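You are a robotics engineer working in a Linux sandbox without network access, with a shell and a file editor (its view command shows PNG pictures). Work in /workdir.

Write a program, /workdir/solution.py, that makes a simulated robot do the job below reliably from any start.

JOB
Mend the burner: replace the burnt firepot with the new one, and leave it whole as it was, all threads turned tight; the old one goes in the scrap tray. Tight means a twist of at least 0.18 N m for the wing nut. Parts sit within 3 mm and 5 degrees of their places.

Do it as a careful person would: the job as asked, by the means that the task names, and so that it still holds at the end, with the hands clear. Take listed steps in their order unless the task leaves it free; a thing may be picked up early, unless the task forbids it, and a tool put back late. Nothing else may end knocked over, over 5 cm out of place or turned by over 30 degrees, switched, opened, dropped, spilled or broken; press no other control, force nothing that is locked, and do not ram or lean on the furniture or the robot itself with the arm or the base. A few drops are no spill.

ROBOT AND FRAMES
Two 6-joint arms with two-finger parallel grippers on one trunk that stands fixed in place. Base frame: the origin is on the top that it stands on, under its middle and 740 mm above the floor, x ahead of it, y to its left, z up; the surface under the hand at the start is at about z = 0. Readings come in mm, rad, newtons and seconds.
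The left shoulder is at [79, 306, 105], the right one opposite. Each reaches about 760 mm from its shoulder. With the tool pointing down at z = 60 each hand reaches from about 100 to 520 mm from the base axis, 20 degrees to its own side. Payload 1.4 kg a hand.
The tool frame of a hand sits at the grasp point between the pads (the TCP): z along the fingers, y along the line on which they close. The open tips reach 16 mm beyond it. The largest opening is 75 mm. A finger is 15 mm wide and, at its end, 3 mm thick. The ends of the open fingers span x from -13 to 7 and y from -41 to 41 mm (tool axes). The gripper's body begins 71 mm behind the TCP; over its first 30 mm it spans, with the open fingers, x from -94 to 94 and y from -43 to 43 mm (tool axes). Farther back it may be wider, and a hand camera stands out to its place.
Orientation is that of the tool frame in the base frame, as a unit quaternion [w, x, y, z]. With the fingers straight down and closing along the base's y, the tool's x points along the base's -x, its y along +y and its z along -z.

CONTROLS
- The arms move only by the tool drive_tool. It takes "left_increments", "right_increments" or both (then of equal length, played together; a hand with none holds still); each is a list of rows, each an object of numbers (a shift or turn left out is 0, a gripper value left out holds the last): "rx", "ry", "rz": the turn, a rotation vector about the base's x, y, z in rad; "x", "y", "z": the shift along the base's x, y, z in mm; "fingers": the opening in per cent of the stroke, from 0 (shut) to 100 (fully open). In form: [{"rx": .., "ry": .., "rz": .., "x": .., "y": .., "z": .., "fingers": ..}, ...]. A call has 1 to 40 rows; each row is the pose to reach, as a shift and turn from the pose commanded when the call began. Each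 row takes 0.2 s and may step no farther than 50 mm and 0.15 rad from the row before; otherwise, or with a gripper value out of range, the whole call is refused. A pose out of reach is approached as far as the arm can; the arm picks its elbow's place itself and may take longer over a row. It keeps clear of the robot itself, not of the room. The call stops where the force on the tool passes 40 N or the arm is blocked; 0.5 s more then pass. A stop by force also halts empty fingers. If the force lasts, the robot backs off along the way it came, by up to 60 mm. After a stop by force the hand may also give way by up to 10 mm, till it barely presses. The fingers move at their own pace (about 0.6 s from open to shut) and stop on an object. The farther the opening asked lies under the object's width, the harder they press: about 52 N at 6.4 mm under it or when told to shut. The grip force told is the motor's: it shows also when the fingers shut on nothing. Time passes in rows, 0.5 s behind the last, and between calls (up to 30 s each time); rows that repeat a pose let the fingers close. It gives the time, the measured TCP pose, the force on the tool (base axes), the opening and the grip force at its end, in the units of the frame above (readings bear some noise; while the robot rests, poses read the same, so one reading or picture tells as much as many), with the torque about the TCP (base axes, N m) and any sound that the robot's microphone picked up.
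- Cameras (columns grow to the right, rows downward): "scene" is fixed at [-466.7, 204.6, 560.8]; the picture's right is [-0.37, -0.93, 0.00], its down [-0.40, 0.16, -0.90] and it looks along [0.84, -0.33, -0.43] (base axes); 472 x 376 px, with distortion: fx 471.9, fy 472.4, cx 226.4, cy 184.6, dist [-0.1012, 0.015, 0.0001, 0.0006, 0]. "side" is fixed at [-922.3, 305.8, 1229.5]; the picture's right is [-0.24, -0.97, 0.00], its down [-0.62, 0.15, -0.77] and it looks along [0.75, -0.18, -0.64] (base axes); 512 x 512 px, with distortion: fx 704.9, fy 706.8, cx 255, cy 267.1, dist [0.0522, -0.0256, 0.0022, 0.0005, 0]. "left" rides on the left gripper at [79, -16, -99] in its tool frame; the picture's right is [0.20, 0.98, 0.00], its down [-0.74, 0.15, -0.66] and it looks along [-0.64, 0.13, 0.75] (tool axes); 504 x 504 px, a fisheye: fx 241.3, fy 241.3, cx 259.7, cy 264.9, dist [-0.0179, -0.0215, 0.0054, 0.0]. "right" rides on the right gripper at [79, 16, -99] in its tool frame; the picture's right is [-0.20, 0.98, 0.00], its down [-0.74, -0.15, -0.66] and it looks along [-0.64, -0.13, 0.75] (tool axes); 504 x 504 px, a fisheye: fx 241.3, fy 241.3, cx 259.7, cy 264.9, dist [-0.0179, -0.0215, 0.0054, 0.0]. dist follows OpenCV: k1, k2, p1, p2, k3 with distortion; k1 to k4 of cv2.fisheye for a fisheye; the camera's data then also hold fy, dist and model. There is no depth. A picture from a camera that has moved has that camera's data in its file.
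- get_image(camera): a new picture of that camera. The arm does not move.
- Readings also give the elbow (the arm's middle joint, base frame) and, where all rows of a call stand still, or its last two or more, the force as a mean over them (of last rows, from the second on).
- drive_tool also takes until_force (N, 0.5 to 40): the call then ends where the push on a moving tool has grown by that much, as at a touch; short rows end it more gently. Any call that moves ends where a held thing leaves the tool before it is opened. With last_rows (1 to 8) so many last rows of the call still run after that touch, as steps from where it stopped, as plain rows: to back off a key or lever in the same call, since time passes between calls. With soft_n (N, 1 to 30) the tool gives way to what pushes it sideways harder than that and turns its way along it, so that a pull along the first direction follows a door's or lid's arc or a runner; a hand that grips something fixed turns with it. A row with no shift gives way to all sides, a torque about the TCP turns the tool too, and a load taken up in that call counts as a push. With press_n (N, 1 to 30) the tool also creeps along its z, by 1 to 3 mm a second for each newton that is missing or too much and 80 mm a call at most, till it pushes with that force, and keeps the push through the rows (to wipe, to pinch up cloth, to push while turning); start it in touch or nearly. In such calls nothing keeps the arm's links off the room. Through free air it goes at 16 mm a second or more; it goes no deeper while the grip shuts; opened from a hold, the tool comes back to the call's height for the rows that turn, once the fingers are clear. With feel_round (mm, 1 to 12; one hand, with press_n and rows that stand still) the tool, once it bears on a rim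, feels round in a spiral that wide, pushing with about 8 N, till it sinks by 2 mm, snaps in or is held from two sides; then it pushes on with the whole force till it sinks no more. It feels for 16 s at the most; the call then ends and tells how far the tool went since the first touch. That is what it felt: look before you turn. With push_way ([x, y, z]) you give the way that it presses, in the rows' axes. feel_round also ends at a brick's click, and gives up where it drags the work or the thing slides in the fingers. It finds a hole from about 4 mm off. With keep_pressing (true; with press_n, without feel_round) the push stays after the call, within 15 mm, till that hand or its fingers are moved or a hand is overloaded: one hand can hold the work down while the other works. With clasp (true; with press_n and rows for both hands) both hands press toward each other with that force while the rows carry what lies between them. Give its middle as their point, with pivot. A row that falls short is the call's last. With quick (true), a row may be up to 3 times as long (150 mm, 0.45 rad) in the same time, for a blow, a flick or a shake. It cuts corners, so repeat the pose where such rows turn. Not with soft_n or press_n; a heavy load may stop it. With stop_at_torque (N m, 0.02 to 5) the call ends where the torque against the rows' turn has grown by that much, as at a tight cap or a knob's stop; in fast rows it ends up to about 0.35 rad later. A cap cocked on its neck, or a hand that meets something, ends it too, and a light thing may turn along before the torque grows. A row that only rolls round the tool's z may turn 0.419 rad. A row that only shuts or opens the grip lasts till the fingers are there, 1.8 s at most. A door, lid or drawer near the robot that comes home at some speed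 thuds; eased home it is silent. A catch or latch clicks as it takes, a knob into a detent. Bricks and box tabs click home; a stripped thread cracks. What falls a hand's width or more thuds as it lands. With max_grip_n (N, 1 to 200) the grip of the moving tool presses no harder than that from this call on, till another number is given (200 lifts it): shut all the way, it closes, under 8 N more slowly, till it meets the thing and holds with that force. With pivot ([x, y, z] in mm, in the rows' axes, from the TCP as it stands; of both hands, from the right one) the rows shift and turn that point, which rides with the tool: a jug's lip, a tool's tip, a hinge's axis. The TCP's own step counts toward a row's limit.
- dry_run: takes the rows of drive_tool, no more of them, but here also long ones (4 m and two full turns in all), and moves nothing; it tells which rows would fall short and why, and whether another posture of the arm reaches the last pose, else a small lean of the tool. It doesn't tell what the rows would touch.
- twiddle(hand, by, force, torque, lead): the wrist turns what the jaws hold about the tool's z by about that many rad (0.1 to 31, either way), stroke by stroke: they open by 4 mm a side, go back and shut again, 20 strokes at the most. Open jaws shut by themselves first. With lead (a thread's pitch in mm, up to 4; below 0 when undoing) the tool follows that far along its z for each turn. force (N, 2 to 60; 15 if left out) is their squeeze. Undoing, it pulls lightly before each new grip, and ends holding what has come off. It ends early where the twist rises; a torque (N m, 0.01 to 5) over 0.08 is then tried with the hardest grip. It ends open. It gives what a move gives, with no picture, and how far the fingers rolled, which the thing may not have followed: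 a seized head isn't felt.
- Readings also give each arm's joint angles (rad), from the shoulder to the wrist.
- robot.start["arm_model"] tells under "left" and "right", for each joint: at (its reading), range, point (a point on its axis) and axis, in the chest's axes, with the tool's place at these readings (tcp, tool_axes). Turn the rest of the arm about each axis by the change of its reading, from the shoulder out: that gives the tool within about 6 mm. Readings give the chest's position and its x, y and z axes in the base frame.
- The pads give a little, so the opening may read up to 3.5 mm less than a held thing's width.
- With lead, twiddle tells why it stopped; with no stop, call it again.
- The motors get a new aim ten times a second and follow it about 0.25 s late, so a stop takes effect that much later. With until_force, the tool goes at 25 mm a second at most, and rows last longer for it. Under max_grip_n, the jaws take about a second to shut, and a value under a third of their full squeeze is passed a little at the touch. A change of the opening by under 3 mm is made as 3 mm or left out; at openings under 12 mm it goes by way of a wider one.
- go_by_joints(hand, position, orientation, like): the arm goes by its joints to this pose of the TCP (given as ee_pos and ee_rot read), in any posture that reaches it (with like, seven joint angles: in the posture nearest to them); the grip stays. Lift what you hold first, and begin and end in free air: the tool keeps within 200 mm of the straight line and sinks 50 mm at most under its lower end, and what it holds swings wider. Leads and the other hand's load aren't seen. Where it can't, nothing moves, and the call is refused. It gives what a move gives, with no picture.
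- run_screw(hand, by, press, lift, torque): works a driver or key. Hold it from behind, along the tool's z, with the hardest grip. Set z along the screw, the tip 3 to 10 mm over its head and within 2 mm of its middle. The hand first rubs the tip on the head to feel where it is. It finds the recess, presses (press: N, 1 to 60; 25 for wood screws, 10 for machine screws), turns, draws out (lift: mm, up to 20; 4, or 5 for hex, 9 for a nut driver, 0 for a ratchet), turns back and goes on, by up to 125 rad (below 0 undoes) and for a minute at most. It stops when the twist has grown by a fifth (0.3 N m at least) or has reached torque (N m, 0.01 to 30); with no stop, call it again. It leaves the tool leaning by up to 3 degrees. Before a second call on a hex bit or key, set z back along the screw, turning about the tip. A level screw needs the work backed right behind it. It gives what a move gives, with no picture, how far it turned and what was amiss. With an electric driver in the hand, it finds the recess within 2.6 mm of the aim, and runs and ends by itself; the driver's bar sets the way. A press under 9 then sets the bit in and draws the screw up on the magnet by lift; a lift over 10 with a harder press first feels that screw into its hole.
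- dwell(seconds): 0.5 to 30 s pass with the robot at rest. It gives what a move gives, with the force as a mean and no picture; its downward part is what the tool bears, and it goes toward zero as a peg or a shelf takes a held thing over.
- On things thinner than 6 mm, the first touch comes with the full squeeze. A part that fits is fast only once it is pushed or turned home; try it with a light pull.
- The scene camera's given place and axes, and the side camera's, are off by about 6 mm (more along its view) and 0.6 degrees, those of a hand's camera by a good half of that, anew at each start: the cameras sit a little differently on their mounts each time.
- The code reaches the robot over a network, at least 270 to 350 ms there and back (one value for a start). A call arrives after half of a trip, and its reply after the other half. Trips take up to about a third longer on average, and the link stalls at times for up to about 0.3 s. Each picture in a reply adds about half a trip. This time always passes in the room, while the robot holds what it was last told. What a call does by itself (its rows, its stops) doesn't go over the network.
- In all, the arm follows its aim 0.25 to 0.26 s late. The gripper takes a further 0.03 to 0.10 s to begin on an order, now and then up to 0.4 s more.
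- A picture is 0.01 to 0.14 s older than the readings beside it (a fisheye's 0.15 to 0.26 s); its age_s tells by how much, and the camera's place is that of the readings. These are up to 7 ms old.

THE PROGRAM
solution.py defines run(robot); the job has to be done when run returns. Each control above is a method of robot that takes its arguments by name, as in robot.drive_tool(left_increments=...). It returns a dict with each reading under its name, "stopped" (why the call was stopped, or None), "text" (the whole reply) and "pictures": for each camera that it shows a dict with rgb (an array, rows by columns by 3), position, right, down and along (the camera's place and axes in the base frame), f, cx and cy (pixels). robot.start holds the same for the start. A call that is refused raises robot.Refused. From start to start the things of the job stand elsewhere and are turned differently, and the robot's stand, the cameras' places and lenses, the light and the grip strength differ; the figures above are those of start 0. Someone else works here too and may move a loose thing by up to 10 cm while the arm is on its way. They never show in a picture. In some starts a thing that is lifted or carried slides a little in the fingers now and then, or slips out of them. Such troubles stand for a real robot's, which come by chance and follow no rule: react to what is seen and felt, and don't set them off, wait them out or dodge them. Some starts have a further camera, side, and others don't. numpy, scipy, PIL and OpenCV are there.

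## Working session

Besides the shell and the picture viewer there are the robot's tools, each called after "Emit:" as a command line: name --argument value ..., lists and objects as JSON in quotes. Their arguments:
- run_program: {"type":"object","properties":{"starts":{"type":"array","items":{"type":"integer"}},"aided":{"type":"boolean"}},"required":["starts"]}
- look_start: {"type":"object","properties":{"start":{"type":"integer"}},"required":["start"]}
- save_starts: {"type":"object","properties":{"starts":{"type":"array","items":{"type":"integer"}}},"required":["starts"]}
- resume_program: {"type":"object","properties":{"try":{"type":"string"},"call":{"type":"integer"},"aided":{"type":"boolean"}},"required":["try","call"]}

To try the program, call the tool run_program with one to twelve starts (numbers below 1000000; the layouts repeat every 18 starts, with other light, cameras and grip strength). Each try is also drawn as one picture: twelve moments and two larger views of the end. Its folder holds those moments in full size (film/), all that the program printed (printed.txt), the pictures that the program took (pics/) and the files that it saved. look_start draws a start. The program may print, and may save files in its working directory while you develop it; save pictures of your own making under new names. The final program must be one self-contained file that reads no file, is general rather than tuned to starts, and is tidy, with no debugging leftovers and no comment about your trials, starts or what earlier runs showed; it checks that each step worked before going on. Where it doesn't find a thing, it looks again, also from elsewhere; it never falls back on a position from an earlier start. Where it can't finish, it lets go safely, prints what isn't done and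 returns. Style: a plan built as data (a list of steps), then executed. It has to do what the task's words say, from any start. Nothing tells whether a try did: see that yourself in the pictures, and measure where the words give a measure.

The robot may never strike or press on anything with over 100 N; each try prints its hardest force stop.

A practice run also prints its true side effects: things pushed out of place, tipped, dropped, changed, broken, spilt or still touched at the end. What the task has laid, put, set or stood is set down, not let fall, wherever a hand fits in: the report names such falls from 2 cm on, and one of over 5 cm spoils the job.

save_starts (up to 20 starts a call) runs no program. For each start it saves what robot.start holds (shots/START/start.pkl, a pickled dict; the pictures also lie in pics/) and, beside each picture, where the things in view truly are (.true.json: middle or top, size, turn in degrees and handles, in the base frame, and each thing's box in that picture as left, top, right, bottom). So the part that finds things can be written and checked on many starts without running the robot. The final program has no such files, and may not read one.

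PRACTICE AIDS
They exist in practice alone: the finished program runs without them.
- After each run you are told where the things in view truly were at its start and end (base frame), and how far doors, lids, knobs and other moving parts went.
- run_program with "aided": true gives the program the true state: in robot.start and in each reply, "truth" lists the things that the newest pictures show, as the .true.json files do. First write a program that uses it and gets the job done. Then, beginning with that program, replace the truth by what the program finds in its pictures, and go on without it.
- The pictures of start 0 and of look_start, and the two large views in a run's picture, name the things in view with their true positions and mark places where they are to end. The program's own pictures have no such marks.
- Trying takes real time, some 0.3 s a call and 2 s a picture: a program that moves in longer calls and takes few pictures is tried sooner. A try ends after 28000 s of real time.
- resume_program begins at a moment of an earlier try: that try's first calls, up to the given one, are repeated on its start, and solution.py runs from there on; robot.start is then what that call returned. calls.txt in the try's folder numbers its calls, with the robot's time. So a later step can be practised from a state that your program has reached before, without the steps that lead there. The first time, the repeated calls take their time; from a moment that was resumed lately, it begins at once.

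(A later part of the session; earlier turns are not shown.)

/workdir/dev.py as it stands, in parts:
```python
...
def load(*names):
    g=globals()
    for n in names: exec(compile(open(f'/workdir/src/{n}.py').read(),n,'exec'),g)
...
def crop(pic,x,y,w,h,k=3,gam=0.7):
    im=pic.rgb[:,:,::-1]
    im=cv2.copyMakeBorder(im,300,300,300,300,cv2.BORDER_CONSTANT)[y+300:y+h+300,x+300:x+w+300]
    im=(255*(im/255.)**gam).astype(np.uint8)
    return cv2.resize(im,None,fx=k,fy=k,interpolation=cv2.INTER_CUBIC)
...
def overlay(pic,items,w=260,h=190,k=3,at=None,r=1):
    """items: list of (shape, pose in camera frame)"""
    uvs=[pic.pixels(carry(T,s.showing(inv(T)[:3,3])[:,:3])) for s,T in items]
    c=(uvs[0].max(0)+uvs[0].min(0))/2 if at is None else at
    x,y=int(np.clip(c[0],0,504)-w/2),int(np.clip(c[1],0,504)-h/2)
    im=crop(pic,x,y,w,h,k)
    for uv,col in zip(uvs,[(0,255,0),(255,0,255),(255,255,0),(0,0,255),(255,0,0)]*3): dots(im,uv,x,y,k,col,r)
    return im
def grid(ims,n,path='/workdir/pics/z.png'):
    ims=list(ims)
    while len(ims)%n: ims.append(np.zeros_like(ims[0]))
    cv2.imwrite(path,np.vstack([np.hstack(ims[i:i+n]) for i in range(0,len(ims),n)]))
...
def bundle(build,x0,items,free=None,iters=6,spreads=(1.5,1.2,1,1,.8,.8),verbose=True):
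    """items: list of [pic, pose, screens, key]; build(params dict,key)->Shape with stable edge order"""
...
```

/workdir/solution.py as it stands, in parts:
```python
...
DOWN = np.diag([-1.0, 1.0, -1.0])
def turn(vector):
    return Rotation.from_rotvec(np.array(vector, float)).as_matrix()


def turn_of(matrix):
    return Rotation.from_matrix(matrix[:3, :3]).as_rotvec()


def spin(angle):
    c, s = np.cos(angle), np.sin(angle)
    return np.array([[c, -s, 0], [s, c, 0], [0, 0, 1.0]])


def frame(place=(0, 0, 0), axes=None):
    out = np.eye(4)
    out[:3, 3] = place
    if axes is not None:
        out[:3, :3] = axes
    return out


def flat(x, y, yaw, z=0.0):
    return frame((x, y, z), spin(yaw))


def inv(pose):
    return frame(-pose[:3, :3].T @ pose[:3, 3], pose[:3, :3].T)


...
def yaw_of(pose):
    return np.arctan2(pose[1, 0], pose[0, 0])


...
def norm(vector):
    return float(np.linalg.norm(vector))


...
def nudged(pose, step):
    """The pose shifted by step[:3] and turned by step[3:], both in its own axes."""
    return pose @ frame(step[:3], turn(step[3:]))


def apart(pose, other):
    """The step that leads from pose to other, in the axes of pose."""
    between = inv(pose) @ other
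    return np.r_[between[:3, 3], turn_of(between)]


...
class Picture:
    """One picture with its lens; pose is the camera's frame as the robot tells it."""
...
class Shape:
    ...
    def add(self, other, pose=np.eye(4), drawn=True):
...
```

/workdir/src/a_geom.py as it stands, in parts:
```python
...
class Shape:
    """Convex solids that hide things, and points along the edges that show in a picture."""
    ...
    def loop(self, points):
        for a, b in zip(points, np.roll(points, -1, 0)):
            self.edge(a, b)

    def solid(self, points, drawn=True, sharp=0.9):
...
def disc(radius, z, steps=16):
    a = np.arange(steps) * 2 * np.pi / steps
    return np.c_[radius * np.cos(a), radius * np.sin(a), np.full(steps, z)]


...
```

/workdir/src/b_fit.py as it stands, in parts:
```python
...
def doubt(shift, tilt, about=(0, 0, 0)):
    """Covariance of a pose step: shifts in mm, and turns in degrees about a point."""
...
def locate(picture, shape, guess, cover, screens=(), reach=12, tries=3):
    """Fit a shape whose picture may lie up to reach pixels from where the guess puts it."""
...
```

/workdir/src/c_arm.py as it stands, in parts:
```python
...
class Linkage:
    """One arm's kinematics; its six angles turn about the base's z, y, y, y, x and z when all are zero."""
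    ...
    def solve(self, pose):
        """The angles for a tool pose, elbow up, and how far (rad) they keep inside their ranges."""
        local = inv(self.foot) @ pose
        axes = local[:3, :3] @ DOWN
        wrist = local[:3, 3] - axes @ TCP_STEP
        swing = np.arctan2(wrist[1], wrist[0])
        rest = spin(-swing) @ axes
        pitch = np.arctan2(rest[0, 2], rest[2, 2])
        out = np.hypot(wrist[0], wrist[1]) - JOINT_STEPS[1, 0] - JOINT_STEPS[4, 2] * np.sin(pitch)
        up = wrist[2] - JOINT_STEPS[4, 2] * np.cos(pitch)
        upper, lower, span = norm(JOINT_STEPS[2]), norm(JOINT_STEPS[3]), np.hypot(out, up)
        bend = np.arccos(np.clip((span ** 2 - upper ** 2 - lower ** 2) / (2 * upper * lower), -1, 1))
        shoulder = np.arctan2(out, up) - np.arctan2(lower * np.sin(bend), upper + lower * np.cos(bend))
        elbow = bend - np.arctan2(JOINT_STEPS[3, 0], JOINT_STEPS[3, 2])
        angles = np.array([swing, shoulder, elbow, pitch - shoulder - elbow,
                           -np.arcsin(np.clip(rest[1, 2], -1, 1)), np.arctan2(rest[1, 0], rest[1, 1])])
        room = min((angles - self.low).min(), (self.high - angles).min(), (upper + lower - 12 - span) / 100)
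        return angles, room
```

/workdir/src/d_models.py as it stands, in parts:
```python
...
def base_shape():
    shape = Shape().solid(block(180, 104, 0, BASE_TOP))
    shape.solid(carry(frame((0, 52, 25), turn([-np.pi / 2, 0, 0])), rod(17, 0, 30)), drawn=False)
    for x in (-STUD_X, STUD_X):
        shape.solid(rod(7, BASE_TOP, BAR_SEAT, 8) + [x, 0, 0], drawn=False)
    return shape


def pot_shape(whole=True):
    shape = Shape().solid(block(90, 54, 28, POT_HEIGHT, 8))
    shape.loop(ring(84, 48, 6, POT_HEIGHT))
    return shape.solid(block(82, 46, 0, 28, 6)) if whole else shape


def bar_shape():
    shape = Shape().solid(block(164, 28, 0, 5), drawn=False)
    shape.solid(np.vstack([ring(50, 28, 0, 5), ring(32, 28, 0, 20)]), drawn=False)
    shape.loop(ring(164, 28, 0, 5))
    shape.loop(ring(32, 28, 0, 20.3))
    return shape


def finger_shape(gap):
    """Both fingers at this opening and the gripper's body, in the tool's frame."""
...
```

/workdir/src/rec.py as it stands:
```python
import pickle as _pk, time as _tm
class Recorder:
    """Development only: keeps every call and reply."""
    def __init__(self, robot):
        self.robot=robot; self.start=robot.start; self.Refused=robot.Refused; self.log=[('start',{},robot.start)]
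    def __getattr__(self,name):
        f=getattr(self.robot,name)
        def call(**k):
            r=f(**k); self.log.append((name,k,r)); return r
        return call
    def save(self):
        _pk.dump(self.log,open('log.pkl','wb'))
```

```bash
cd /workdir && cat > src/e_hand.py <<'E'
# ---------------------------------------------------------------- one arm, its hand and its camera

FRICTION = np.array([0.0045, 0.0095, 0.0095, 0.005, 0.006, 0.007])
STROKE = 75.0


class Hand:
    """Moves one arm and keeps an estimate of where its fingers truly are.

    The estimate adds to the readings: an offset for each joint, a small step at the tool, and, since
    both are learnt from views of the burner, the burner's place (x, y, yaw)."""

    def __init__(self, robot, side):
        self.robot, self.side = robot, side
        self.linkage = Linkage(robot.start, side)
        self.take(robot.start)
        self.aim = self.angles.copy()
        self.mount = inv(self.linkage.tool(self.angles)) @ Picture(robot.start["pictures"][side]).pose
        self.errors = np.zeros(15)
        self.errors[6] = -1.5
        self.cover = np.diag(np.r_[np.radians([1.2, 1, 2, 2.5, 2.5, 4]), 1.2, 1.2, 1.2, [0.004] * 3, 30, 30, 0.2] ** 2)
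        self.seen_at = self.angles.copy()

    def take(self, reply):
        self.reply = reply
        self.angles = self.linkage.angles(reply[self.side + "_joint angles"])
        self.force = np.array(reply[self.side + "_force"], float)
        self.torque = np.array(reply[self.side + "_ft_torque"], float)
        self.gap = float(reply[self.side + "_finger_gap"])

    def tool_at(self, angles, errors=None):
        errors = self.errors if errors is None else errors
        return nudged(self.linkage.tool(angles + errors[:6]), errors[6:12])

    @property
    def tool(self):
        return self.tool_at(self.angles)

    @property
    def burner(self):
        return flat(*self.errors[12:])

    def solve(self, pose):
        """The readings at which the tool truly has this pose, and their distance from the joints' ends."""
        angles, room = self.linkage.solve(pose @ inv(nudged(np.eye(4), self.errors[6:12])))
        angles = angles - self.errors[:6]
        return angles, min((angles - self.linkage.low).min(), (self.linkage.high - angles).min(),
                           room if room < self.linkage.room(angles + self.errors[:6]) else np.inf)

    def drive(self, aims, opening=None, free=True, **options):
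        """Send the joints' aims as rows; tells why the call stopped, or None."""
        aims = [np.clip(a, self.linkage.low + 0.002, self.linkage.high - 0.002) for a in aims]
        for first in range(0, len(aims), 40):
            origin, rows = self.linkage.tool(self.aim), []
            for aim in aims[first:first + 40]:
                pose = self.linkage.tool(aim)
                step = np.r_[pose[:3, 3] - origin[:3, 3], turn_of(pose[:3, :3] @ origin[:3, :3].T)]
                rows.append(dict(zip(("x", "y", "z", "rx", "ry", "rz"), map(float, step))))
                if opening is not None:
                    rows[-1]["fingers"] = float(np.clip(100 * opening / STROKE, 0, 100))
            self.take(self.robot.drive_tool(**{self.side + "_increments": rows}, **options))
            self.aim = aim
            if self.reply["stopped"]:
                self.aim = self.angles.copy()
                return self.reply["stopped"]
        if free:
            self.aim = self.angles + np.clip(self.aim - self.angles, -1.5 * FRICTION, 1.5 * FRICTION)
        return None

    def ahead(self, goals):
        """Aims that make the joints follow these goals in spite of their friction."""
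        aims, last, lead = [], self.angles, np.clip(self.aim - self.angles, -FRICTION, FRICTION)
        for goal in goals:
            moving = np.abs(goal - last) > 0.0012
            lead = np.where(moving, np.sign(goal - last) * FRICTION, lead * 0.5)
            last = np.where(moving, goal, last)
            aims.append(last + lead)
        return aims

    def line(self, pose, step=30.0, swing=0.11, origin=None):
        """Joint goals along the straight way to a pose."""
        origin = self.tool if origin is None else origin
        about = turn_of(pose[:3, :3] @ origin[:3, :3].T)
        count = int(max(1, np.ceil(norm(pose[:3, 3] - origin[:3, 3]) / step), np.ceil(norm(about) / swing)))
        return [self.solve(frame(origin[:3, 3] + (pose[:3, 3] - origin[:3, 3]) * s,
                                 turn(about * s) @ origin[:3, :3]))[0] for s in np.arange(1, count + 1) / count]

    def arc(self, goal, origin=None):
        """Joint goals along the even turn of all joints to a goal."""
        origin = self.angles if origin is None else origin
        for count in range(1, 200):
            goals = [origin + (goal - origin) * k / count for k in range(count + 1)]
            poses = [self.linkage.tool(g) for g in goals]
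            steps = np.array([apart(a, b) for a, b in zip(poses, poses[1:])])
            if np.linalg.norm(steps[:, :3], axis=1).max() < 34 and np.linalg.norm(steps[:, 3:], axis=1).max() < 0.11:
                break
        return goals[1:]

    def reach(self, pose, within=1.0, step=30.0, opening=None, tries=4):
        """Go straight to a pose through free air, and trim till the tool is within so many mm of it."""
        for attempt in range(tries):
            off = apart(self.tool, pose)
            if attempt and norm(off[:3]) < within and norm(off[3:]) < 0.006 * max(within, 1.3):
                break
            stopped = self.drive(self.ahead(self.line(pose, step)), opening)
            if stopped:
                return stopped
        return None

    def grip(self, opening, **options):
        return self.drive([self.aim] * 2, opening, free=False, **options)

    def look(self):
        """A picture from the hand's camera, with the camera's pose as well as it is known."""
        picture = Picture(self.robot.get_image(camera=self.side)["pictures"][self.side])
        picture.pose = self.tool @ self.mount
        picture.screens = [(finger_shape(self.gap), inv(self.mount), 1.5)]
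        return picture

    def find_mount(self, picture):
        """Set the camera's place on the hand from the fingers in its picture."""
        fit = locate(picture, finger_shape(self.gap), inv(self.mount), doubt(3.5, 0.2, self.mount[:3, 3]), reach=18)
        if fit.share > 0.6:
            self.mount = inv(fit.pose)
        return fit.share

    def burner_in_view(self):
        """Where the burner should be in the camera's frame, and how that changes with the errors."""
        def pose(errors):
            return inv(self.tool_at(self.angles, errors) @ self.mount) @ flat(*errors[12:])
        moved = np.abs(self.angles - self.seen_at) @ [2, 2, 2, 1, 1, 0.5]
        self.seen_at = self.angles.copy()
        self.cover[6:12, 6:12] += np.diag([0.5] * 3 + [0.002] * 3) ** 2 * min(0.1 + moved, 1.5)
        guess = pose(self.errors)
        return guess, np.stack([apart(guess, pose(self.errors + 1e-4 * way)) * 1e4 for way in np.eye(15)], -1)

    def see_burner(self, picture, shape, screens=()):
        """Fit the burner in a picture and learn from it."""
        guess, slope = self.burner_in_view()
        cover = slope @ self.cover @ slope.T
        loose = 4 * cover + doubt(1.5, 0.6, (0, 0, 70))
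        spread = np.sqrt(np.diag(cover))
        fits = [locate(picture, shape, nudged(guess, [0, 0, 0, 0, 0, yaw]), loose, picture.screens + list(screens),
                       reach=int(np.clip(6 + 4 * spread[:3].max(), 8, 70)))
                for yaw in ([0] if spread[5] < 0.03 else np.radians([0, -4, 4, -8, 8, -12, 12, -16, 16]))]
        fit = max(fits, key=lambda f: f.merit)
        fit.off = apart(guess, fit.pose)
        if fit.share > 0.45 and fit.count > 60:
            gain = self.cover @ slope.T @ np.linalg.inv(cover + 4 * fit.cover + doubt(0.1, 0.05, (0, 0, 70)))
            self.errors = self.errors + gain @ apart(guess, fit.pose)
            self.cover = self.cover - gain @ slope @ self.cover
            picture.pose = self.tool @ self.mount
        return fit
E
python3 - <<'E'
s=open('/workdir/src/c_arm.py').read()
s=s.replace('''        room = min((angles - self.low).min(), (self.high - angles).min(), (upper + lower - 12 - span) / 100)
        return angles, room
''','''        return angles, min(self.room(angles), (upper + lower - 12 - span) / 100)

    def room(self, angles):
        return min((angles - self.low).min(), (self.high - angles).min())
''')
open('/workdir/src/c_arm.py','w').write(s)
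E
cat > src/exp4.py <<'E'
np.set_printoptions(precision=2,suppress=True,linewidth=170)
def things(r,name): return [t for t in r['truth'] if t['name']==name and 'centre' in t]
def run(robot):
    robot=Recorder(robot)
    try: go(robot)
    finally: robot.save()
def go(robot):
    r=robot.start
    t=things(r,'baffle bar')[0]; c=np.array(t['centre'])
    H=Hand(robot,'left' if c[1]>60 else 'right')
    H.errors[12:]=[c[0],c[1],np.radians(t['yaw'])]; H.cover[12:,12:]=np.diag([1,1,1e-4])
    print('mount',H.find_mount(Picture(r['pictures'][H.side])))
    W=base_shape().add(pot_shape(False),frame((0,0,22))).add(bar_shape(),frame((0,0,82)))
    def see(tag=''):
        p=H.look(); f=H.see_burner(p,W); 
        print(tag,len(robot.log)-1,'see',round(f.share,2),round(f.count),f.off*[1,1,1,57,57,57],'tool',(inv(H.burner)@H.tool)[:3,3],[(n['centre'],n['yaw'],n['tilt']) for n in things(robot.log[-1][2],'wing nut')][-1:])
    def at(x,y,z,yaw): return H.burner@frame((x,y,z),spin(np.radians(yaw))@DOWN)
    up=H.tool.copy(); up[2,3]=160; H.reach(up,10)
    for a in ((0,0,160,90),(30,20,150,150),(-30,20,150,30),(68,20,130,90)):
        G=at(*a); H.drive(H.ahead(H.arc(H.solve(G)[0]))); print(apart(H.tool,G)*[1,1,1,57,57,57]); see()
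    for a in ((68,0,125,90),(68,0,125,0),(68,0,104,0)):
        n=len(robot.log); H.reach(at(*a),.6,opening=55); print(len(robot.log)-n,apart(H.tool,at(*a))*[1,1,1,57,57,57],H.angles); see()
    H.reach(at(*a),.6); see()
    H.grip(0); print(H.gap,H.force,H.torque,H.reply['right_grasp_force']); see()
    z=104
    for k in range(9):
        # slow at first
        angs=[1,2,3,4,6,8,12,20,40,60,90,120,150,180] if k==0 else [90,180]
        last=0
        for g in angs:
            n=int(np.ceil((g-last)/6)); goals=[H.solve(at(68,0,z+g/360*1.25,b))[0] for b in np.linspace(last,g,n+1)[1:]]
            st=H.drive(H.ahead(goals)); last=g
            T=inv(H.burner)@H.tool
            print(g,st,T[:3,3],round(np.degrees(yaw_of(T@frame(axes=DOWN))),1),H.force,H.torque,H.gap)
        z+=.625
        see('turned'); H.grip(55)
        goals=[H.solve(at(68,0,z+2,b))[0] for b in np.linspace(180,0,30)[1:]]
        H.drive(H.ahead(goals)); see('back'); H.reach(at(68,0,z,0),.6); H.grip(0); print(H.gap,H.force,H.torque)
E
cat src/[a-e]_*.py src/rec.py src/exp4.py > solution.py
```

```text
(no output)
```

Emit:
run_program --starts '[9]' --aided true

```text
start 9: the program ran to its end; ended at 265 s after 142 calls; force stops 0; side effects: burner nut is still touched; picture: runs/005_start9/film.png
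truly, at the start (base frame, mm): burner base middle [268.0, -122.0, 48.0], turned -96.0 degrees; new firepot middle [499.0, -327.0, 30.0], turned 51.0 degrees; baffle bar middle [253.0, -120.0, 92.0], turned -96.0 degrees; wing nut middle [260.0, -52.0, 98.0], turned -96.0 degrees; wing nut middle [246.0, -188.0, 98.0], turned -96.0 degrees; burnt firepot middle [253.0, -120.0, 52.0], turned -96.0 degrees; scrap tray top [300.0, -335.0, 4.0], turned -76.0 degrees; scrap tray middle [300.0, -335.0, 11.0], turned -76.0 degrees; white tile shard middle [680.0, 250.0, 9.0], turned 179.0 degrees; leaflet middle [709.0, -159.0, 133.0], turned -96.0 degrees
truly, at the end (base frame, mm): burner base middle [268.0, -122.0, 48.0], turned -96.0 degrees; new firepot middle [499.0, -327.0, 30.0], turned 51.0 degrees; baffle bar middle [253.0, -120.0, 92.0], turned -96.0 degrees; wing nut middle [260.0, -52.0, 98.0], turned -96.0 degrees; wing nut middle [246.0, -188.0, 103.0], turned 68.0 degrees; burnt firepot middle [253.0, -120.0, 52.0], turned -96.0 degrees; scrap tray top [300.0, -335.0, 4.0], turned -76.0 degrees; scrap tray middle [300.0, -335.0, 11.0], turned -76.0 degrees; white tile shard middle [680.0, 250.0, 9.0], turned 179.0 degrees
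.81  0.13 -0.19  0.02 -0.13] tool [ 68.98   0.31 106.18] [([246.0, -188.0, 100.0], -113.0, 0)]
back 82 see 0.84 368 [-0.13 -0.61 -0.05 -0.04 -0.02 -0.03] tool [ 67.55   1.44 108.97] [([246.0, -188.0, 100.0], -113.0, 0)]
13.4 [ 0.3 -0.7 -0.6] [0.   0.1  0.02]
90 None [ 67.66  -0.46 106.31] 90.0 [-3.  -3.9 -0.9] [ 0.06 -0.06 -0.11] 13.3
180 None [ 68.08  -0.36 107.57] -179.8 [2.3 1.8 0.6] [ 0.06 -0.04 -0.06] 13.3
turned 90 see 0.79 147 [-0.38 -1.04  0.32 -0.03 -0.03  0.15] tool [ 68.47   0.42 107.28] [([246.0, -188.0, 101.0], 67.0, 0)]
back 93 see 0.83 365 [-0.4  -0.43  0.07  0.07  0.1  -0.05] tool [ 67.74   0.96 109.61] [([246.0, -188.0, 101.0], 67.0, 0)]
13.4 [-0.3  1.2  0.8] [-0.03  0.08  0.04]
90 None [ 68.04  -0.56 106.58] 90.2 [-1.9 -3.8 -0.1] [ 0.15 -0.03 -0.07] 13.3
180 None [ 68.12   0.44 107.79] -180.0 [5.5 1.2 1.5] [-0.04  0.38 -0.04] 13.3
turned 101 see 0.77 143 [-0.53  0.3   0.09  0.   -0.03 -0.04] tool [ 68.64   0.2  107.66] [([246.0, -188.0, 101.0], -113.0, 0)]
back 104 see 0.83 365 [-0.66  0.36 -0.24  0.07 -0.01 -0.01] tool [ 68.21   0.23 109.64] [([246.0, -188.0, 101.0], -113.0, 0)]
13.4 [-1.2 -0.6  1.7] [-0.05  0.05 -0.04]
90 None [ 68.38  -0.77 107.64] 90.2 [-2.  -2.2 -0.3] [-0.02  0.13 -0.07] 13.3
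180 None [ 68.42  -0.2  108.39] -180.0 [3.9 0.5 2.4] [ 0.08  0.05 -0.1 ] 13.3
turned 112 see 0.78 147 [-0.03 -0.79 -0.4  -0.13 -0.14  0.11] tool [ 68.59   0.27 108.56] [([246.0, -188.0, 102.0], 67.0, 0)]
back 115 see 0.83 362 [-0.12 -1.07  0.07 -0.1  -0.1   0.13] tool [ 68.28   0.71 110.17] [([246.0, -188.0, 102.0], 67.0, 0)]
13.4 [-0.8 -0.6  0. ] [0.04 0.06 0.04]
90 None [ 68.29  -0.63 107.91] 90.3 [-4.5 -3.1  0.3] [ 0.22 -0.34 -0.06] 13.3
180 None [ 68.8   -0.37 108.58] 179.6 [ 3.1 -0.3  0.5] [ 0.24 -0.06 -0.06] 13.3
turned 123 see 0.78 146 [ 0.3  -0.69 -0.57 -0.12 -0.18 -0.15] tool [ 68.74   0.24 108.87] [([246.0, -188.0, 102.0], -113.0, 0)]
back 126 see 0.82 358 [ 0.71 -0.78 -0.11 -0.11 -0.11 -0.19] tool [ 67.72   0.15 111.07] [([246.0, -188.0, 102.0], -113.0, 0)]
13.3 [-0.3  0.1 -0.3] [-0.04 -0.03  0.  ]
90 None [ 67.99   0.31 108.14] 90.1 [-3.8 -2.6  0.6] [ 0.04 -0.17 -0.07] 13.3
180 None [ 67.15  -0.05 109.42] 179.9 [3.8 0.9 1.8] [ 0.16  0.11 -0.06] 13.3
turned 134 see 0.78 150 [-0.47 -0.29  0.54  0.11  0.06  0.04] tool [ 67.51   0.31 109.03] [([246.0, -188.0, 103.0], 67.0, 0)]
back 137 see 0.83 358 [-0.33 -0.05 -0.36 -0.03  0.01 -0.11] tool [ 67.58  -0.29 111.32] [([246.0, -188.0, 103.0], 67.0, 0)]
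13.4 [0.8 0.  1.6] [-0.05  0.05  0.05]
```

```bash
cd /workdir; cat runs/005*/printed.txt | head -75
```

```text
mount 0.9456814087636067
[-6.55  0.13  1.57 -0.12 -0.86 -0.02]
 6 see 0.78 342 [-7.66  6.39  0.68  2.6   0.4   1.35] tool [  6.36  -5.73 161.47] [([246.0, -188.0, 98.0], -96.0, 0)]
[-1.47 -3.24 -0.39  0.57 -0.45 -0.06]
 8 see 0.82 333 [-0.75  1.89 -0.19  0.61 -0.18 -0.22] tool [ 30.74  16.03 149.6 ] [([246.0, -188.0, 98.0], -96.0, 0)]
[-1.87  0.08  0.09  0.13  0.39 -0.1 ]
 10 see 0.75 276 [-0.92  2.48  0.24  0.24  0.69 -0.33] tool [-32.29  16.94 149.52] [([246.0, -188.0, 98.0], -96.0, 0)]
[-0.22  0.09  0.37  0.16 -0.09 -0.37]
 12 see 0.78 411 [ 2.88 -0.85 -0.46  0.32 -0.16 -0.31] tool [ 65.55  21.48 130.66] [([246.0, -188.0, 98.0], -96.0, 0)]
4 [-0.27 -0.09 -0.45  0.12 -0.11 -0.16] [ 0.47 -0.1   0.35 -0.29 -0.03 -0.57]
 17 see 0.75 347 [ 0.03 -0.99  0.38 -0.37 -0.14  0.17] tool [ 68.1   -0.1  124.15] [([246.0, -188.0, 98.0], -96.0, 0)]
4 [0.01 0.51 0.9  0.29 0.04 0.91] [ 0.41 -0.33  0.52 -0.24 -0.02 -2.05]
 22 see 0.85 356 [ 1.89  0.92  0.52  0.23 -0.28  0.05] tool [ 66.68  -0.99 125.22] [([246.0, -188.0, 98.0], -96.0, 0)]
1 [ 0.3   0.01 -0.44 -0.2   0.03  0.37] [ 0.4  -0.33  0.6  -0.32 -0.02 -2.05]
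 24 see 0.84 374 [ 0.1  -0.72 -0.43 -0.07 -0.18  0.13] tool [ 68.47   0.44 103.78] [([246.0, -188.0, 98.0], -96.0, 0)]
 29 see 0.84 374 [ 0.87 -0.54 -0.89 -0.14 -0.27 -0.05] tool [ 68.61   0.23 103.95] [([246.0, -188.0, 98.0], -96.0, 0)]
13.8 [-2.2 -1.7 -0.5] [ 0.11 -0.06 -0.01] 54.1
 31 see 0.84 366 [-0.28  0.75  0.51  0.13 -0.02  0.  ] tool [ 67.65   0.24 104.87] [([246.0, -188.0, 98.0], -96.0, 0)]
1 None [ 67.42  -0.5  104.4 ] 0.7 [-0.4 -0.3  3.4] [-0.03  0.1  -0.04] 13.8
2 None [ 67.65  -0.06 104.87] 1.1 [-1.  -0.6  1.4] [-0.03  0.23 -0.14] 13.8
3 None [ 68.    -0.22 104.61] 2.6 [-0.7 -1.   0.9] [ 0.05  0.26 -0.15] 13.8
4 None [ 68.3    0.07 104.37] 4.3 [-3.1 -1.  -0.1] [ 0.04 -0.12 -0.17] 13.8
6 None [ 68.01  -0.28 104.41] 6.3 [-1.1  0.9  1.9] [ 0.04  0.27 -0.11] 13.8
8 None [ 68.4    0.27 104.83] 8.7 [-3.3  0.5 -0.3] [-0.02 -0.01 -0.09] 13.8
12 None [ 68.16   0.45 104.57] 12.6 [-3.   0.   0.8] [ 0.06  0.12 -0.1 ] 13.8
20 None [ 68.4   -0.08 104.62] 20.8 [-2.   0.7  0.5] [-0.05  0.24 -0.08] 13.8
40 None [ 67.67  -0.77 103.94] 40.9 [-2.5 -1.7 -0.5] [-0.11  0.08 -0.08] 13.8
60 None [ 67.91  -1.32 103.89] 61.0 [-2.9 -1.3 -0.4] [-0.21  0.12 -0.08] 13.8
90 None [ 68.08  -1.65 104.32] 90.7 [-3.4 -1.7  0.6] [ 0.    0.   -0.05] 13.8
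120 None [ 68.19  -1.31 104.71] 120.7 [-0.5 -0.3  0.7] [-0.05  0.05 -0.04] 13.8
150 None [ 68.37  -1.54 105.21] 150.9 [ 0.7 -0.4 -0.5] [-0.02 -0.07 -0.04] 13.8
180 None [ 68.33  -1.29 105.41] -179.1 [1.9 2.  1.7] [ 0.06 -0.21 -0.1 ] 13.8
turned 46 see 0.79 146 [ 0.29 -1.95 -0.01 -0.08 -0.27  0.22] tool [ 68.46   0.28 105.18] [([246.0, -188.0, 99.0], 81.0, 0)]
back 49 see 0.83 366 [-0.32 -1.15  0.5  -0.1   0.01 -0.06] tool [ 68.96   1.7  107.84] [([246.0, -188.0, 99.0], 81.0, 0)]
13.8 [1.6 0.6 0.7] [-0.02  0.01  0.  ]
90 None [ 68.38  -0.43 103.59] 89.8 [-3.4 -2.9 -0.4] [-0.06 -0.04 -0.03] 13.8
180 None [ 67.45   0.02 105.11] 179.8 [3.2 3.2 2.2] [-0.11  0.06 -0.09] 13.8
turned 57 see 0.75 140 [-0.32 -0.17 -0.43  0.05 -0.1  -0.05] tool [ 67.85   0.28 105.32] [([246.0, -188.0, 99.0], -102.0, 0)]
back 60 see 0.83 365 [-0.37 -0.8  -0.3  -0.06 -0.06  0.02] tool [ 68.51   0.64 107.44] [([246.0, -188.0, 99.0], -102.0, 0)]
13.8 [ 0.5 -1.  -0.6] [-0.02  0.01  0.04]
90 None [ 68.43  -0.75 104.99] 89.6 [-3.4 -1.9  0.4] [ 0.11  0.   -0.08] 13.6
180 None [ 68.18  -0.46 106.41] 179.9 [1.3 0.3 1.5] [ 0.02 -0.16 -0.08] 13.4
turned 68 see 0.78 145 [-0.34 -0.97 -0.1   0.03 -0.16  0.14] tool [ 68.69   0.33 106.32] [([246.0, -188.0, 100.0], 72.0, 0)]
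back 71 see 0.83 365 [-0.01 -0.95 -0.42 -0.21 -0.14 -0.08] tool [ 69.07   1.83 107.8 ] [([246.0, -188.0, 100.0], 72.0, 0)]
13.4 [ 0.8 -0.1  1. ] [-0.06 -0.01  0.03]
90 None [ 68.59  -1.17 105.28] 90.1 [-1.9 -2.1 -2.9] [ 0.09 -0.06 -0.06] 13.3
180 None [ 68.76  -0.3  106.26] 179.9 [4.7 1.9 2.5] [-0.06  0.2  -0.09] 13.4
turned 79 see 0.76 141 [-0.27 -0.81  0.13 -0.19  0.02 -0.13] tool [ 68.98   0.31 106.18] [([246.0, -188.0, 100.0], -113.0, 0)]
back 82 see 0.84 368 [-0.13 -0.61 -0.05 -0.04 -0.02 -0.03] tool [ 67.55   1.44 108.97] [([246.0, -188.0, 100.0], -113.0, 0)]
13.4 [ 0.3 -0.7 -0.6] [0.   0.1  0.02]
90 None [ 67.66  -0.46 106.31] 90.0 [-3.  -3.9 -0.9] [ 0.06 -0.06 -0.11] 13.3
180 None [ 68.08  -0.36 107.57] -179.8 [2.3 1.8 0.6] [ 0.06 -0.04 -0.06] 13.3
turned 90 see 0.79 147 [-0.38 -1.04  0.32 -0.03 -0.03  0.15] tool [ 68.47   0.42 107.28] [([246.0, -188.0, 101.0], 67.0, 0)]
back 93 see 0.83 365 [-0.4  -0.43  0.07  0.07  0.1  -0.05] tool [ 67.74   0.96 109.61] [([246.0, -188.0, 101.0], 67.0, 0)]
13.4 [-0.3  1.2  0.8] [-0.03  0.08  0.04]
90 None [ 68.04  -0.56 106.58] 90.2 [-1.9 -3.8 -0.1] [ 0.15 -0.03 -0.07] 13.3
180 None [ 68.12   0.44 107.79] -180.0 [5.5 1.2 1.5] [-0.04  0.38 -0.04] 13.3
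turned 101 see 0.77 143 [-0.53  0.3   0.09  0.   -0.03 -0.04] tool [ 68.64   0.2  107.66] [([246.0, -188.0, 101.0], -113.0, 0)]
back 104 see 0.83 365 [-0.66  0.36 -0.24  0.07 -0.01 -0.01] tool [ 68.21   0.23 109.64] [([246.0, -188.0, 101.0], -113.0, 0)]
13.4 [-1.2 -0.6  1.7] [-0.05  0.05 -0.04]
90 None [ 68.38  -0.77 107.64] 90.2 [-2.  -2.2 -0.3] [-0.02  0.13 -0.07] 13.3
180 None [ 68.42  -0.2  108.39] -180.0 [3.9 0.5 2.4] [ 0.08  0.05 -0.1 ] 13.3
turned 112 see 0.78 147 [-0.03 -0.79 -0.4  -0.13 -0.14  0.11] tool [ 68.59   0.27 108.56] [([246.0, -188.0, 102.0], 67.0, 0)]
back 115 see 0.83 362 [-0.12 -1.07  0.07 -0.1  -0.1   0.13] tool [ 68.28   0.71 110.17] [([246.0, -188.0, 102.0], 67.0, 0)]
13.4 [-0.8 -0.6  0. ] [0.04 0.06 0.04]
90 None [ 68.29  -0.63 107.91] 90.3 [-4.5 -3.1  0.3] [ 0.22 -0.34 -0.06] 13.3
180 None [ 68.8   -0.37 108.58] 179.6 [ 3.1 -0.3  0.5] [ 0.24 -0.06 -0.06] 13.3
turned 123 see 0.78 146 [ 0.3  -0.69 -0.57 -0.12 -0.18 -0.15] tool [ 68.74   0.24 108.87] [([246.0, -188.0, 102.0], -113.0, 0)]
back 126 see 0.82 358 [ 0.71 -0.78 -0.11 -0.11 -0.11 -0.19] tool [ 67.72   0.15 111.07] [([246.0, -188.0, 102.0], -113.0, 0)]
13.3 [-0.3  0.1 -0.3] [-0.04 -0.03  0.  ]
90 None [ 67.99   0.31 108.14] 90.1 [-3.8 -2.6  0.6] [ 0.04 -0.17 -0.07] 13.3
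180 None [ 67.15  -0.05 109.42] 179.9 [3.8 0.9 1.8] [ 0.16  0.11 -0.06] 13.3
turned 134 see 0.78 150 [-0.47 -0.29  0.54  0.11  0.06  0.04] tool [ 67.51   0.31 109.03] [([246.0, -188.0, 103.0], 67.0, 0)]
back 137 see 0.83 358 [-0.33 -0.05 -0.36 -0.03  0.01 -0.11] tool [ 67.58  -0.29 111.32] [([246.0, -188.0, 103.0], 67.0, 0)]
13.4 [0.8 0.  1.6] [-0.05  0.05  0.05]
```

```bash
cd /workdir && cat > t8.py <<'E'
from dev import *
log=pickle.load(open('runs/005_start9/log.pkl','rb'))
ims=[]
for i,(x,y) in ((17,(210,170)),(22,(200,170)),(24,(205,195)),(31,(205,195)),(46,(205,195)),(137,(205,190))):
    ims.append(crop(Picture(log[i][2]['pictures']['right']),x,y,100,90,5,.7))
grid(ims,3)
E
python3 t8.py
```

```text
(no output)
```

View /workdir/pics/z.png

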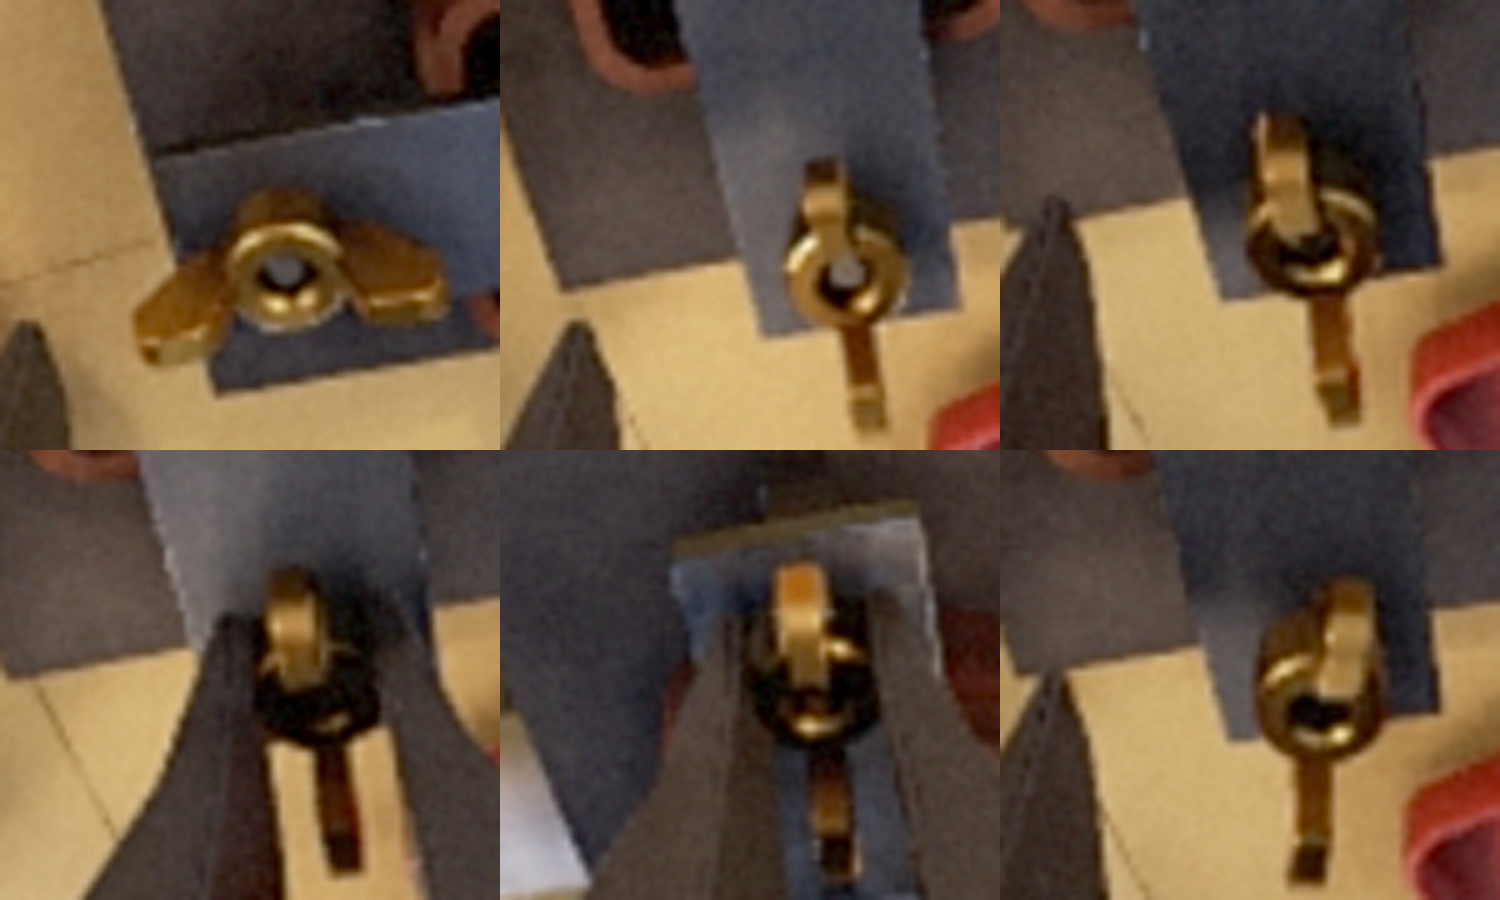

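```bash
cd /workdir && cat > t9.py <<'E'
from dev import *
D=pickle.load(open('err.pkl','rb'))
def nut(P,key=None):
    g=type('P',(),P); s=Shape(1.5)
    s.solid(np.vstack([disc(g.rb,0),disc(g.r,g.h)])); s.loop(disc(g.ri,g.h,12))
    prof=[(5.5,g.z0),(g.r1,g.z1),(g.r2,g.z2),(g.r3,g.z3),(g.r4,g.z4),(g.r5,g.z5),(5.5,g.z6)]
    for sg in(-1,1):
        s.solid([[sg*r,y,z] for r,z in prof for y in(-g.t/2,g.t/2)],sharp=1.3)
    return s
P=dict(rb=7.5,r=7.5,h=11,ri=3.6,z0=1,r1=16,z1=10,r2=19,z2=16,r3=18,z3=20,r4=15,z4=22,r5=11,z5=20,z6=10,t=4.5)
items=[]
for s in (2,9,12,16,7):
    log=pickle.load(open(f'runs/004_start{s}/log.pkl','rb')); d=D[s]
    pics=[Picture(r['pictures'][d['h']]) for n,k,r in log if n=='get_image']
    for p,x in zip(pics,d['data']):
        for sx in(-68,68):
            T=x['fit']@frame((sx,0,87))
            if norm(T[:3,3])<185 and x['share']>.6: items.append([p,T,[(finger_shape(75),inv(d['M']),1.5)],0,doubt(.3,.3),T])
print(len(items))
for k in range(3): P=bundle(nut,P,items)
s=nut(P)
items.sort(key=lambda i:norm(i[1][:3,3]))
grid([overlay(p,[(s,T)],70,70,5) for p,T,*_ in items[:24:2]],4)
E
python3 t9.py
```

```text
90
{'rb': (6.92, 0.05), 'r': (7.4, 0.02), 'h': (10.75, 0.12), 'ri': (3.77, 0.03), 'z0': (-0.41, 0.52), 'r1': (14.25, 1.11), 'z1': (8.21, 1.34), 'r2': (18.67, 0.05), 'z2': (14.71, 0.27), 'r3': (17.39, 0.13), 'z3': (21.24, 0.34), 'r4': (14.93, 0.48), 'z4': (22.63, 0.21), 'r5': (9.79, 0.14), 'z5': (21.58, 0.25), 'z6': (9.28, 0.42), 't': (4.05, 0.03)}
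{'rb': (6.88, 0.05), 'r': (7.4, 0.02), 'h': (10.74, 0.12), 'ri': (3.77, 0.03), 'z0': (0.25, 0.6), 'r1': (12.97, 0.92), 'z1': (6.51, 1.1), 'r2': (18.67, 0.05), 'z2': (14.71, 0.26), 'r3': (17.31, 0.13), 'z3': (21.36, 0.33), 'r4': (14.78, 0.51), 'z4': (22.63, 0.21), 'r5': (9.69, 0.13), 'z5': (21.49, 0.25), 'z6': (8.5, 0.43), 't': (4.05, 0.03)}
{'rb': (6.86, 0.05), 'r': (7.4, 0.02), 'h': (10.74, 0.12), 'ri': (3.77, 0.03), 'z0': (1.15, 0.71), 'r1': (12.15, 0.72), 'z1': (5.4, 0.86), 'r2': (18.67, 0.05), 'z2': (14.7, 0.25), 'r3': (17.3, 0.13), 'z3': (21.39, 0.33), 'r4': (14.7, 0.52), 'z4': (22.64, 0.21), 'r5': (9.7, 0.13), 'z5': (21.5, 0.26), 'z6': (8.73, 0.43), 't': (4.05, 0.03)}
```

View /workdir/pics/z.png

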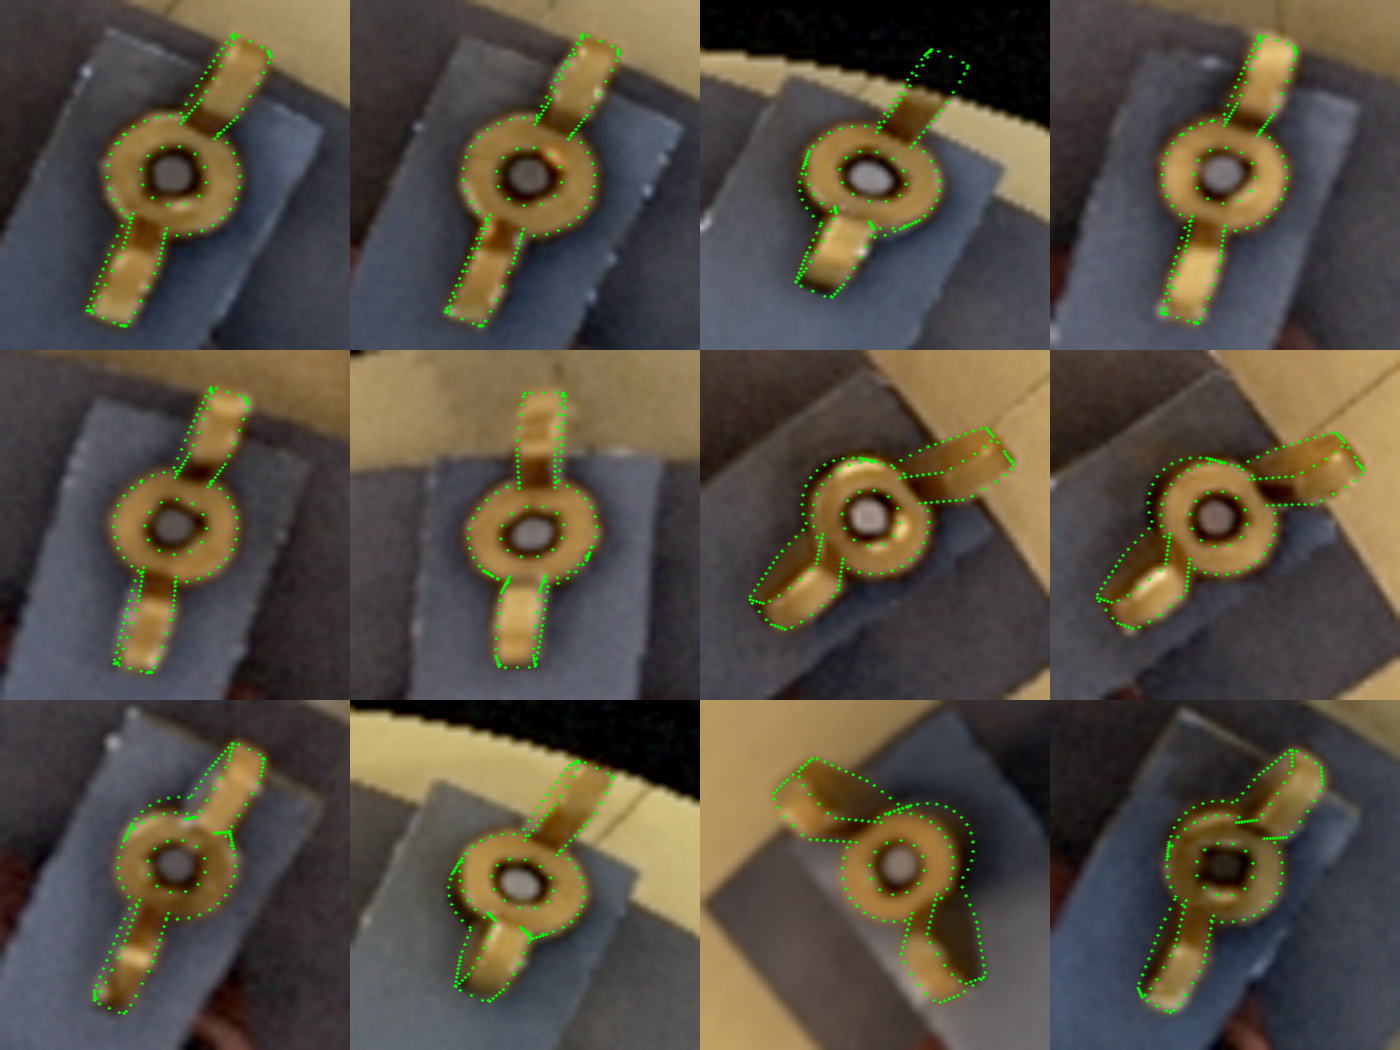

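```bash
cd /workdir && cat >> src/d_models.py <<'E'


def nut_shape():
    shape = Shape(1.5).solid(np.vstack([disc(7.0, 0), disc(7.4, 10.8)]))
    shape.loop(disc(3.75, 10.8, 12))
    wing = [(5.5, 1), (12.2, 5.4), (18.7, 14.7), (17.3, 21.2), (14.7, 22.4), (9.7, 21.4), (5.5, 8.7)]
    for side in (-1, 1):
        shape.solid([[side * r, y, z] for r, z in wing for y in (-2.0, 2.0)], sharp=1.3)
    return shape
E
cat > src/rec.py <<'E'
import pickle as _pk, time as _tm
class Recorder:
    """Development only: keeps every call and reply; can first play back an earlier log."""
    def __init__(self, robot, replay=None):
        self.robot=robot; self.Refused=robot.Refused if robot else ValueError; self.old=[]
        if replay:
            self.old=_pk.load(open(replay[0],'rb'))[:replay[1]+1]
        self.start=self.old[0][2] if replay else robot.start
        self.log=[('start',{},self.start)]
    def __getattr__(self,name):
        def call(**k):
            i=len(self.log)
            if i<len(self.old):
                assert self.old[i][0]==name,(i,name,self.old[i][0])
                self.log.append(self.old[i]); return self.old[i][2]
            if self.robot is None: raise SystemExit('end of log')
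            r=getattr(self.robot,name)(**k); self.log.append((name,k,r)); return r
        return call
    @property
    def live(self): return len(self.log)>=len(self.old)
    def save(self):
        if self.robot is not None: _pk.dump(self.log,open('log.pkl','wb'))
E
python3 - <<'E'
s=open('/workdir/src/e_hand.py').read()
s=s.replace('''        for first in range(0, len(aims), 40):
            origin, rows = self.linkage.tool(self.aim), []
            for aim in aims[first:first + 40]:''','''        openings = opening if isinstance(opening, list) else [opening] * len(aims)
        for first in range(0, len(aims), 40):
            origin, rows = self.linkage.tool(self.aim), []
            for aim, opening in zip(aims[first:first + 40], openings[first:]):''')
open('/workdir/src/e_hand.py','w').write(s)
s=open('/workdir/src/exp4.py').read()
s=s.replace("robot=Recorder(robot)","robot=Recorder(robot,('/workdir/runs/005_start9/log.pkl',141))")
s=s.replace("def go(robot):\n","def go(robot):\n    import builtins\n    def print(*a):\n        if robot.live: builtins.print(*a)\n")
s+='''
    def state(tag):
        T=inv(H.burner)@H.tool; n=things(H.reply,'wing nut')
        print(tag,len(robot.log)-1,H.reply['t'],H.reply['stopped'],T[:3,3],round(np.degrees(yaw_of(T@frame(axes=DOWN))),1),H.force,H.torque[2],H.gap,[(k['centre'],k['yaw'],k['tilt']) for k in n][-1:])
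    def sweep(z0,z1,a,b,n): return [H.solve(at(68,0,z0+(z1-z0)*s,a+(b-a)*s))[0] for s in np.arange(1,n+1)/n]
    z=108.5
    for k in range(12):
        H.drive(H.ahead(sweep(z,z+.5,0,180,11)),quick=True); z+=.5; state('turn')
        if k>=2:
            z0=(inv(H.burner)@H.tool)[2,3]
            H.drive(H.ahead(sweep(z,z+7,180,180,2)),free=False); state('pull')
            if (inv(H.burner)@H.tool)[2,3]-z0>4: break
            H.drive(H.ahead(sweep(z,z,180,180,1)),free=False)
        g=[H.aim]*3+H.ahead(sweep(z,z,180,0,9)); H.drive(g,55,quick=True); state('back')
        if k%3==2: see()
        H.reach(at(68,0,z,0),1.0,tries=2); H.grip(0); state('shut')
    print(H.reply['text'])
    see('off'); H.reach(at(68,0,130,180)); see('up'); state('up')
    H.reach(at(68,0,z+4,180),.6); see('over'); state('over')
    for d in (2,0,-2,-4):
        H.drive(H.ahead(sweep(z+d,z+d,180,180,1)),free=False); state('down')
    for k in range(3):
        H.drive(H.ahead(sweep(z-4,z-4.5,180,0,22)),free=False); z-=.5; state('turn')
        H.drive(H.ahead(sweep(z,z+6,0,0,2)),free=False); state('pull')
        H.drive(H.ahead(sweep(z,z,0,0,1)),free=False); state('down')
        H.drive([H.aim]*3+H.ahead(sweep(z,z,0,180,9)),55,quick=True); see(); H.reach(at(68,0,z,180),1.0,tries=2); H.grip(0); state('shut')
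'''
open('/workdir/src/exp5.py','w').write(s)
E
cat src/[a-e]_*.py src/rec.py src/exp5.py > solution.py; tail -3 runs/005_start9/calls.txt; python3 -c "
import pickle;print(len(pickle.load(open('runs/005_start9/log.pkl','rb'))))"
```

```text
140 262.0 s drive_tool
141 263.1 s drive_tool
142 264.7 s drive_tool
143
```

```bash
cd /workdir && sed -i 's/log.pkl.,141/log.pkl'"'"',142/' src/exp5.py && cat src/[a-e]_*.py src/rec.py src/exp5.py > solution.py; grep -n "Recorder(robot" solution.py; cat > offline.py <<'E'
import sys
sys.argv=['x']
exec(open('/workdir/solution.py').read())
run(None)
E
python3 offline.py 2>&1 | tail -3
```

```text
641:    robot=Recorder(robot,('/workdir/runs/005_start9/log.pkl',142))
13.4 [0.8 0.  1.6] [-0.05  0.05  0.05]
end of log
```

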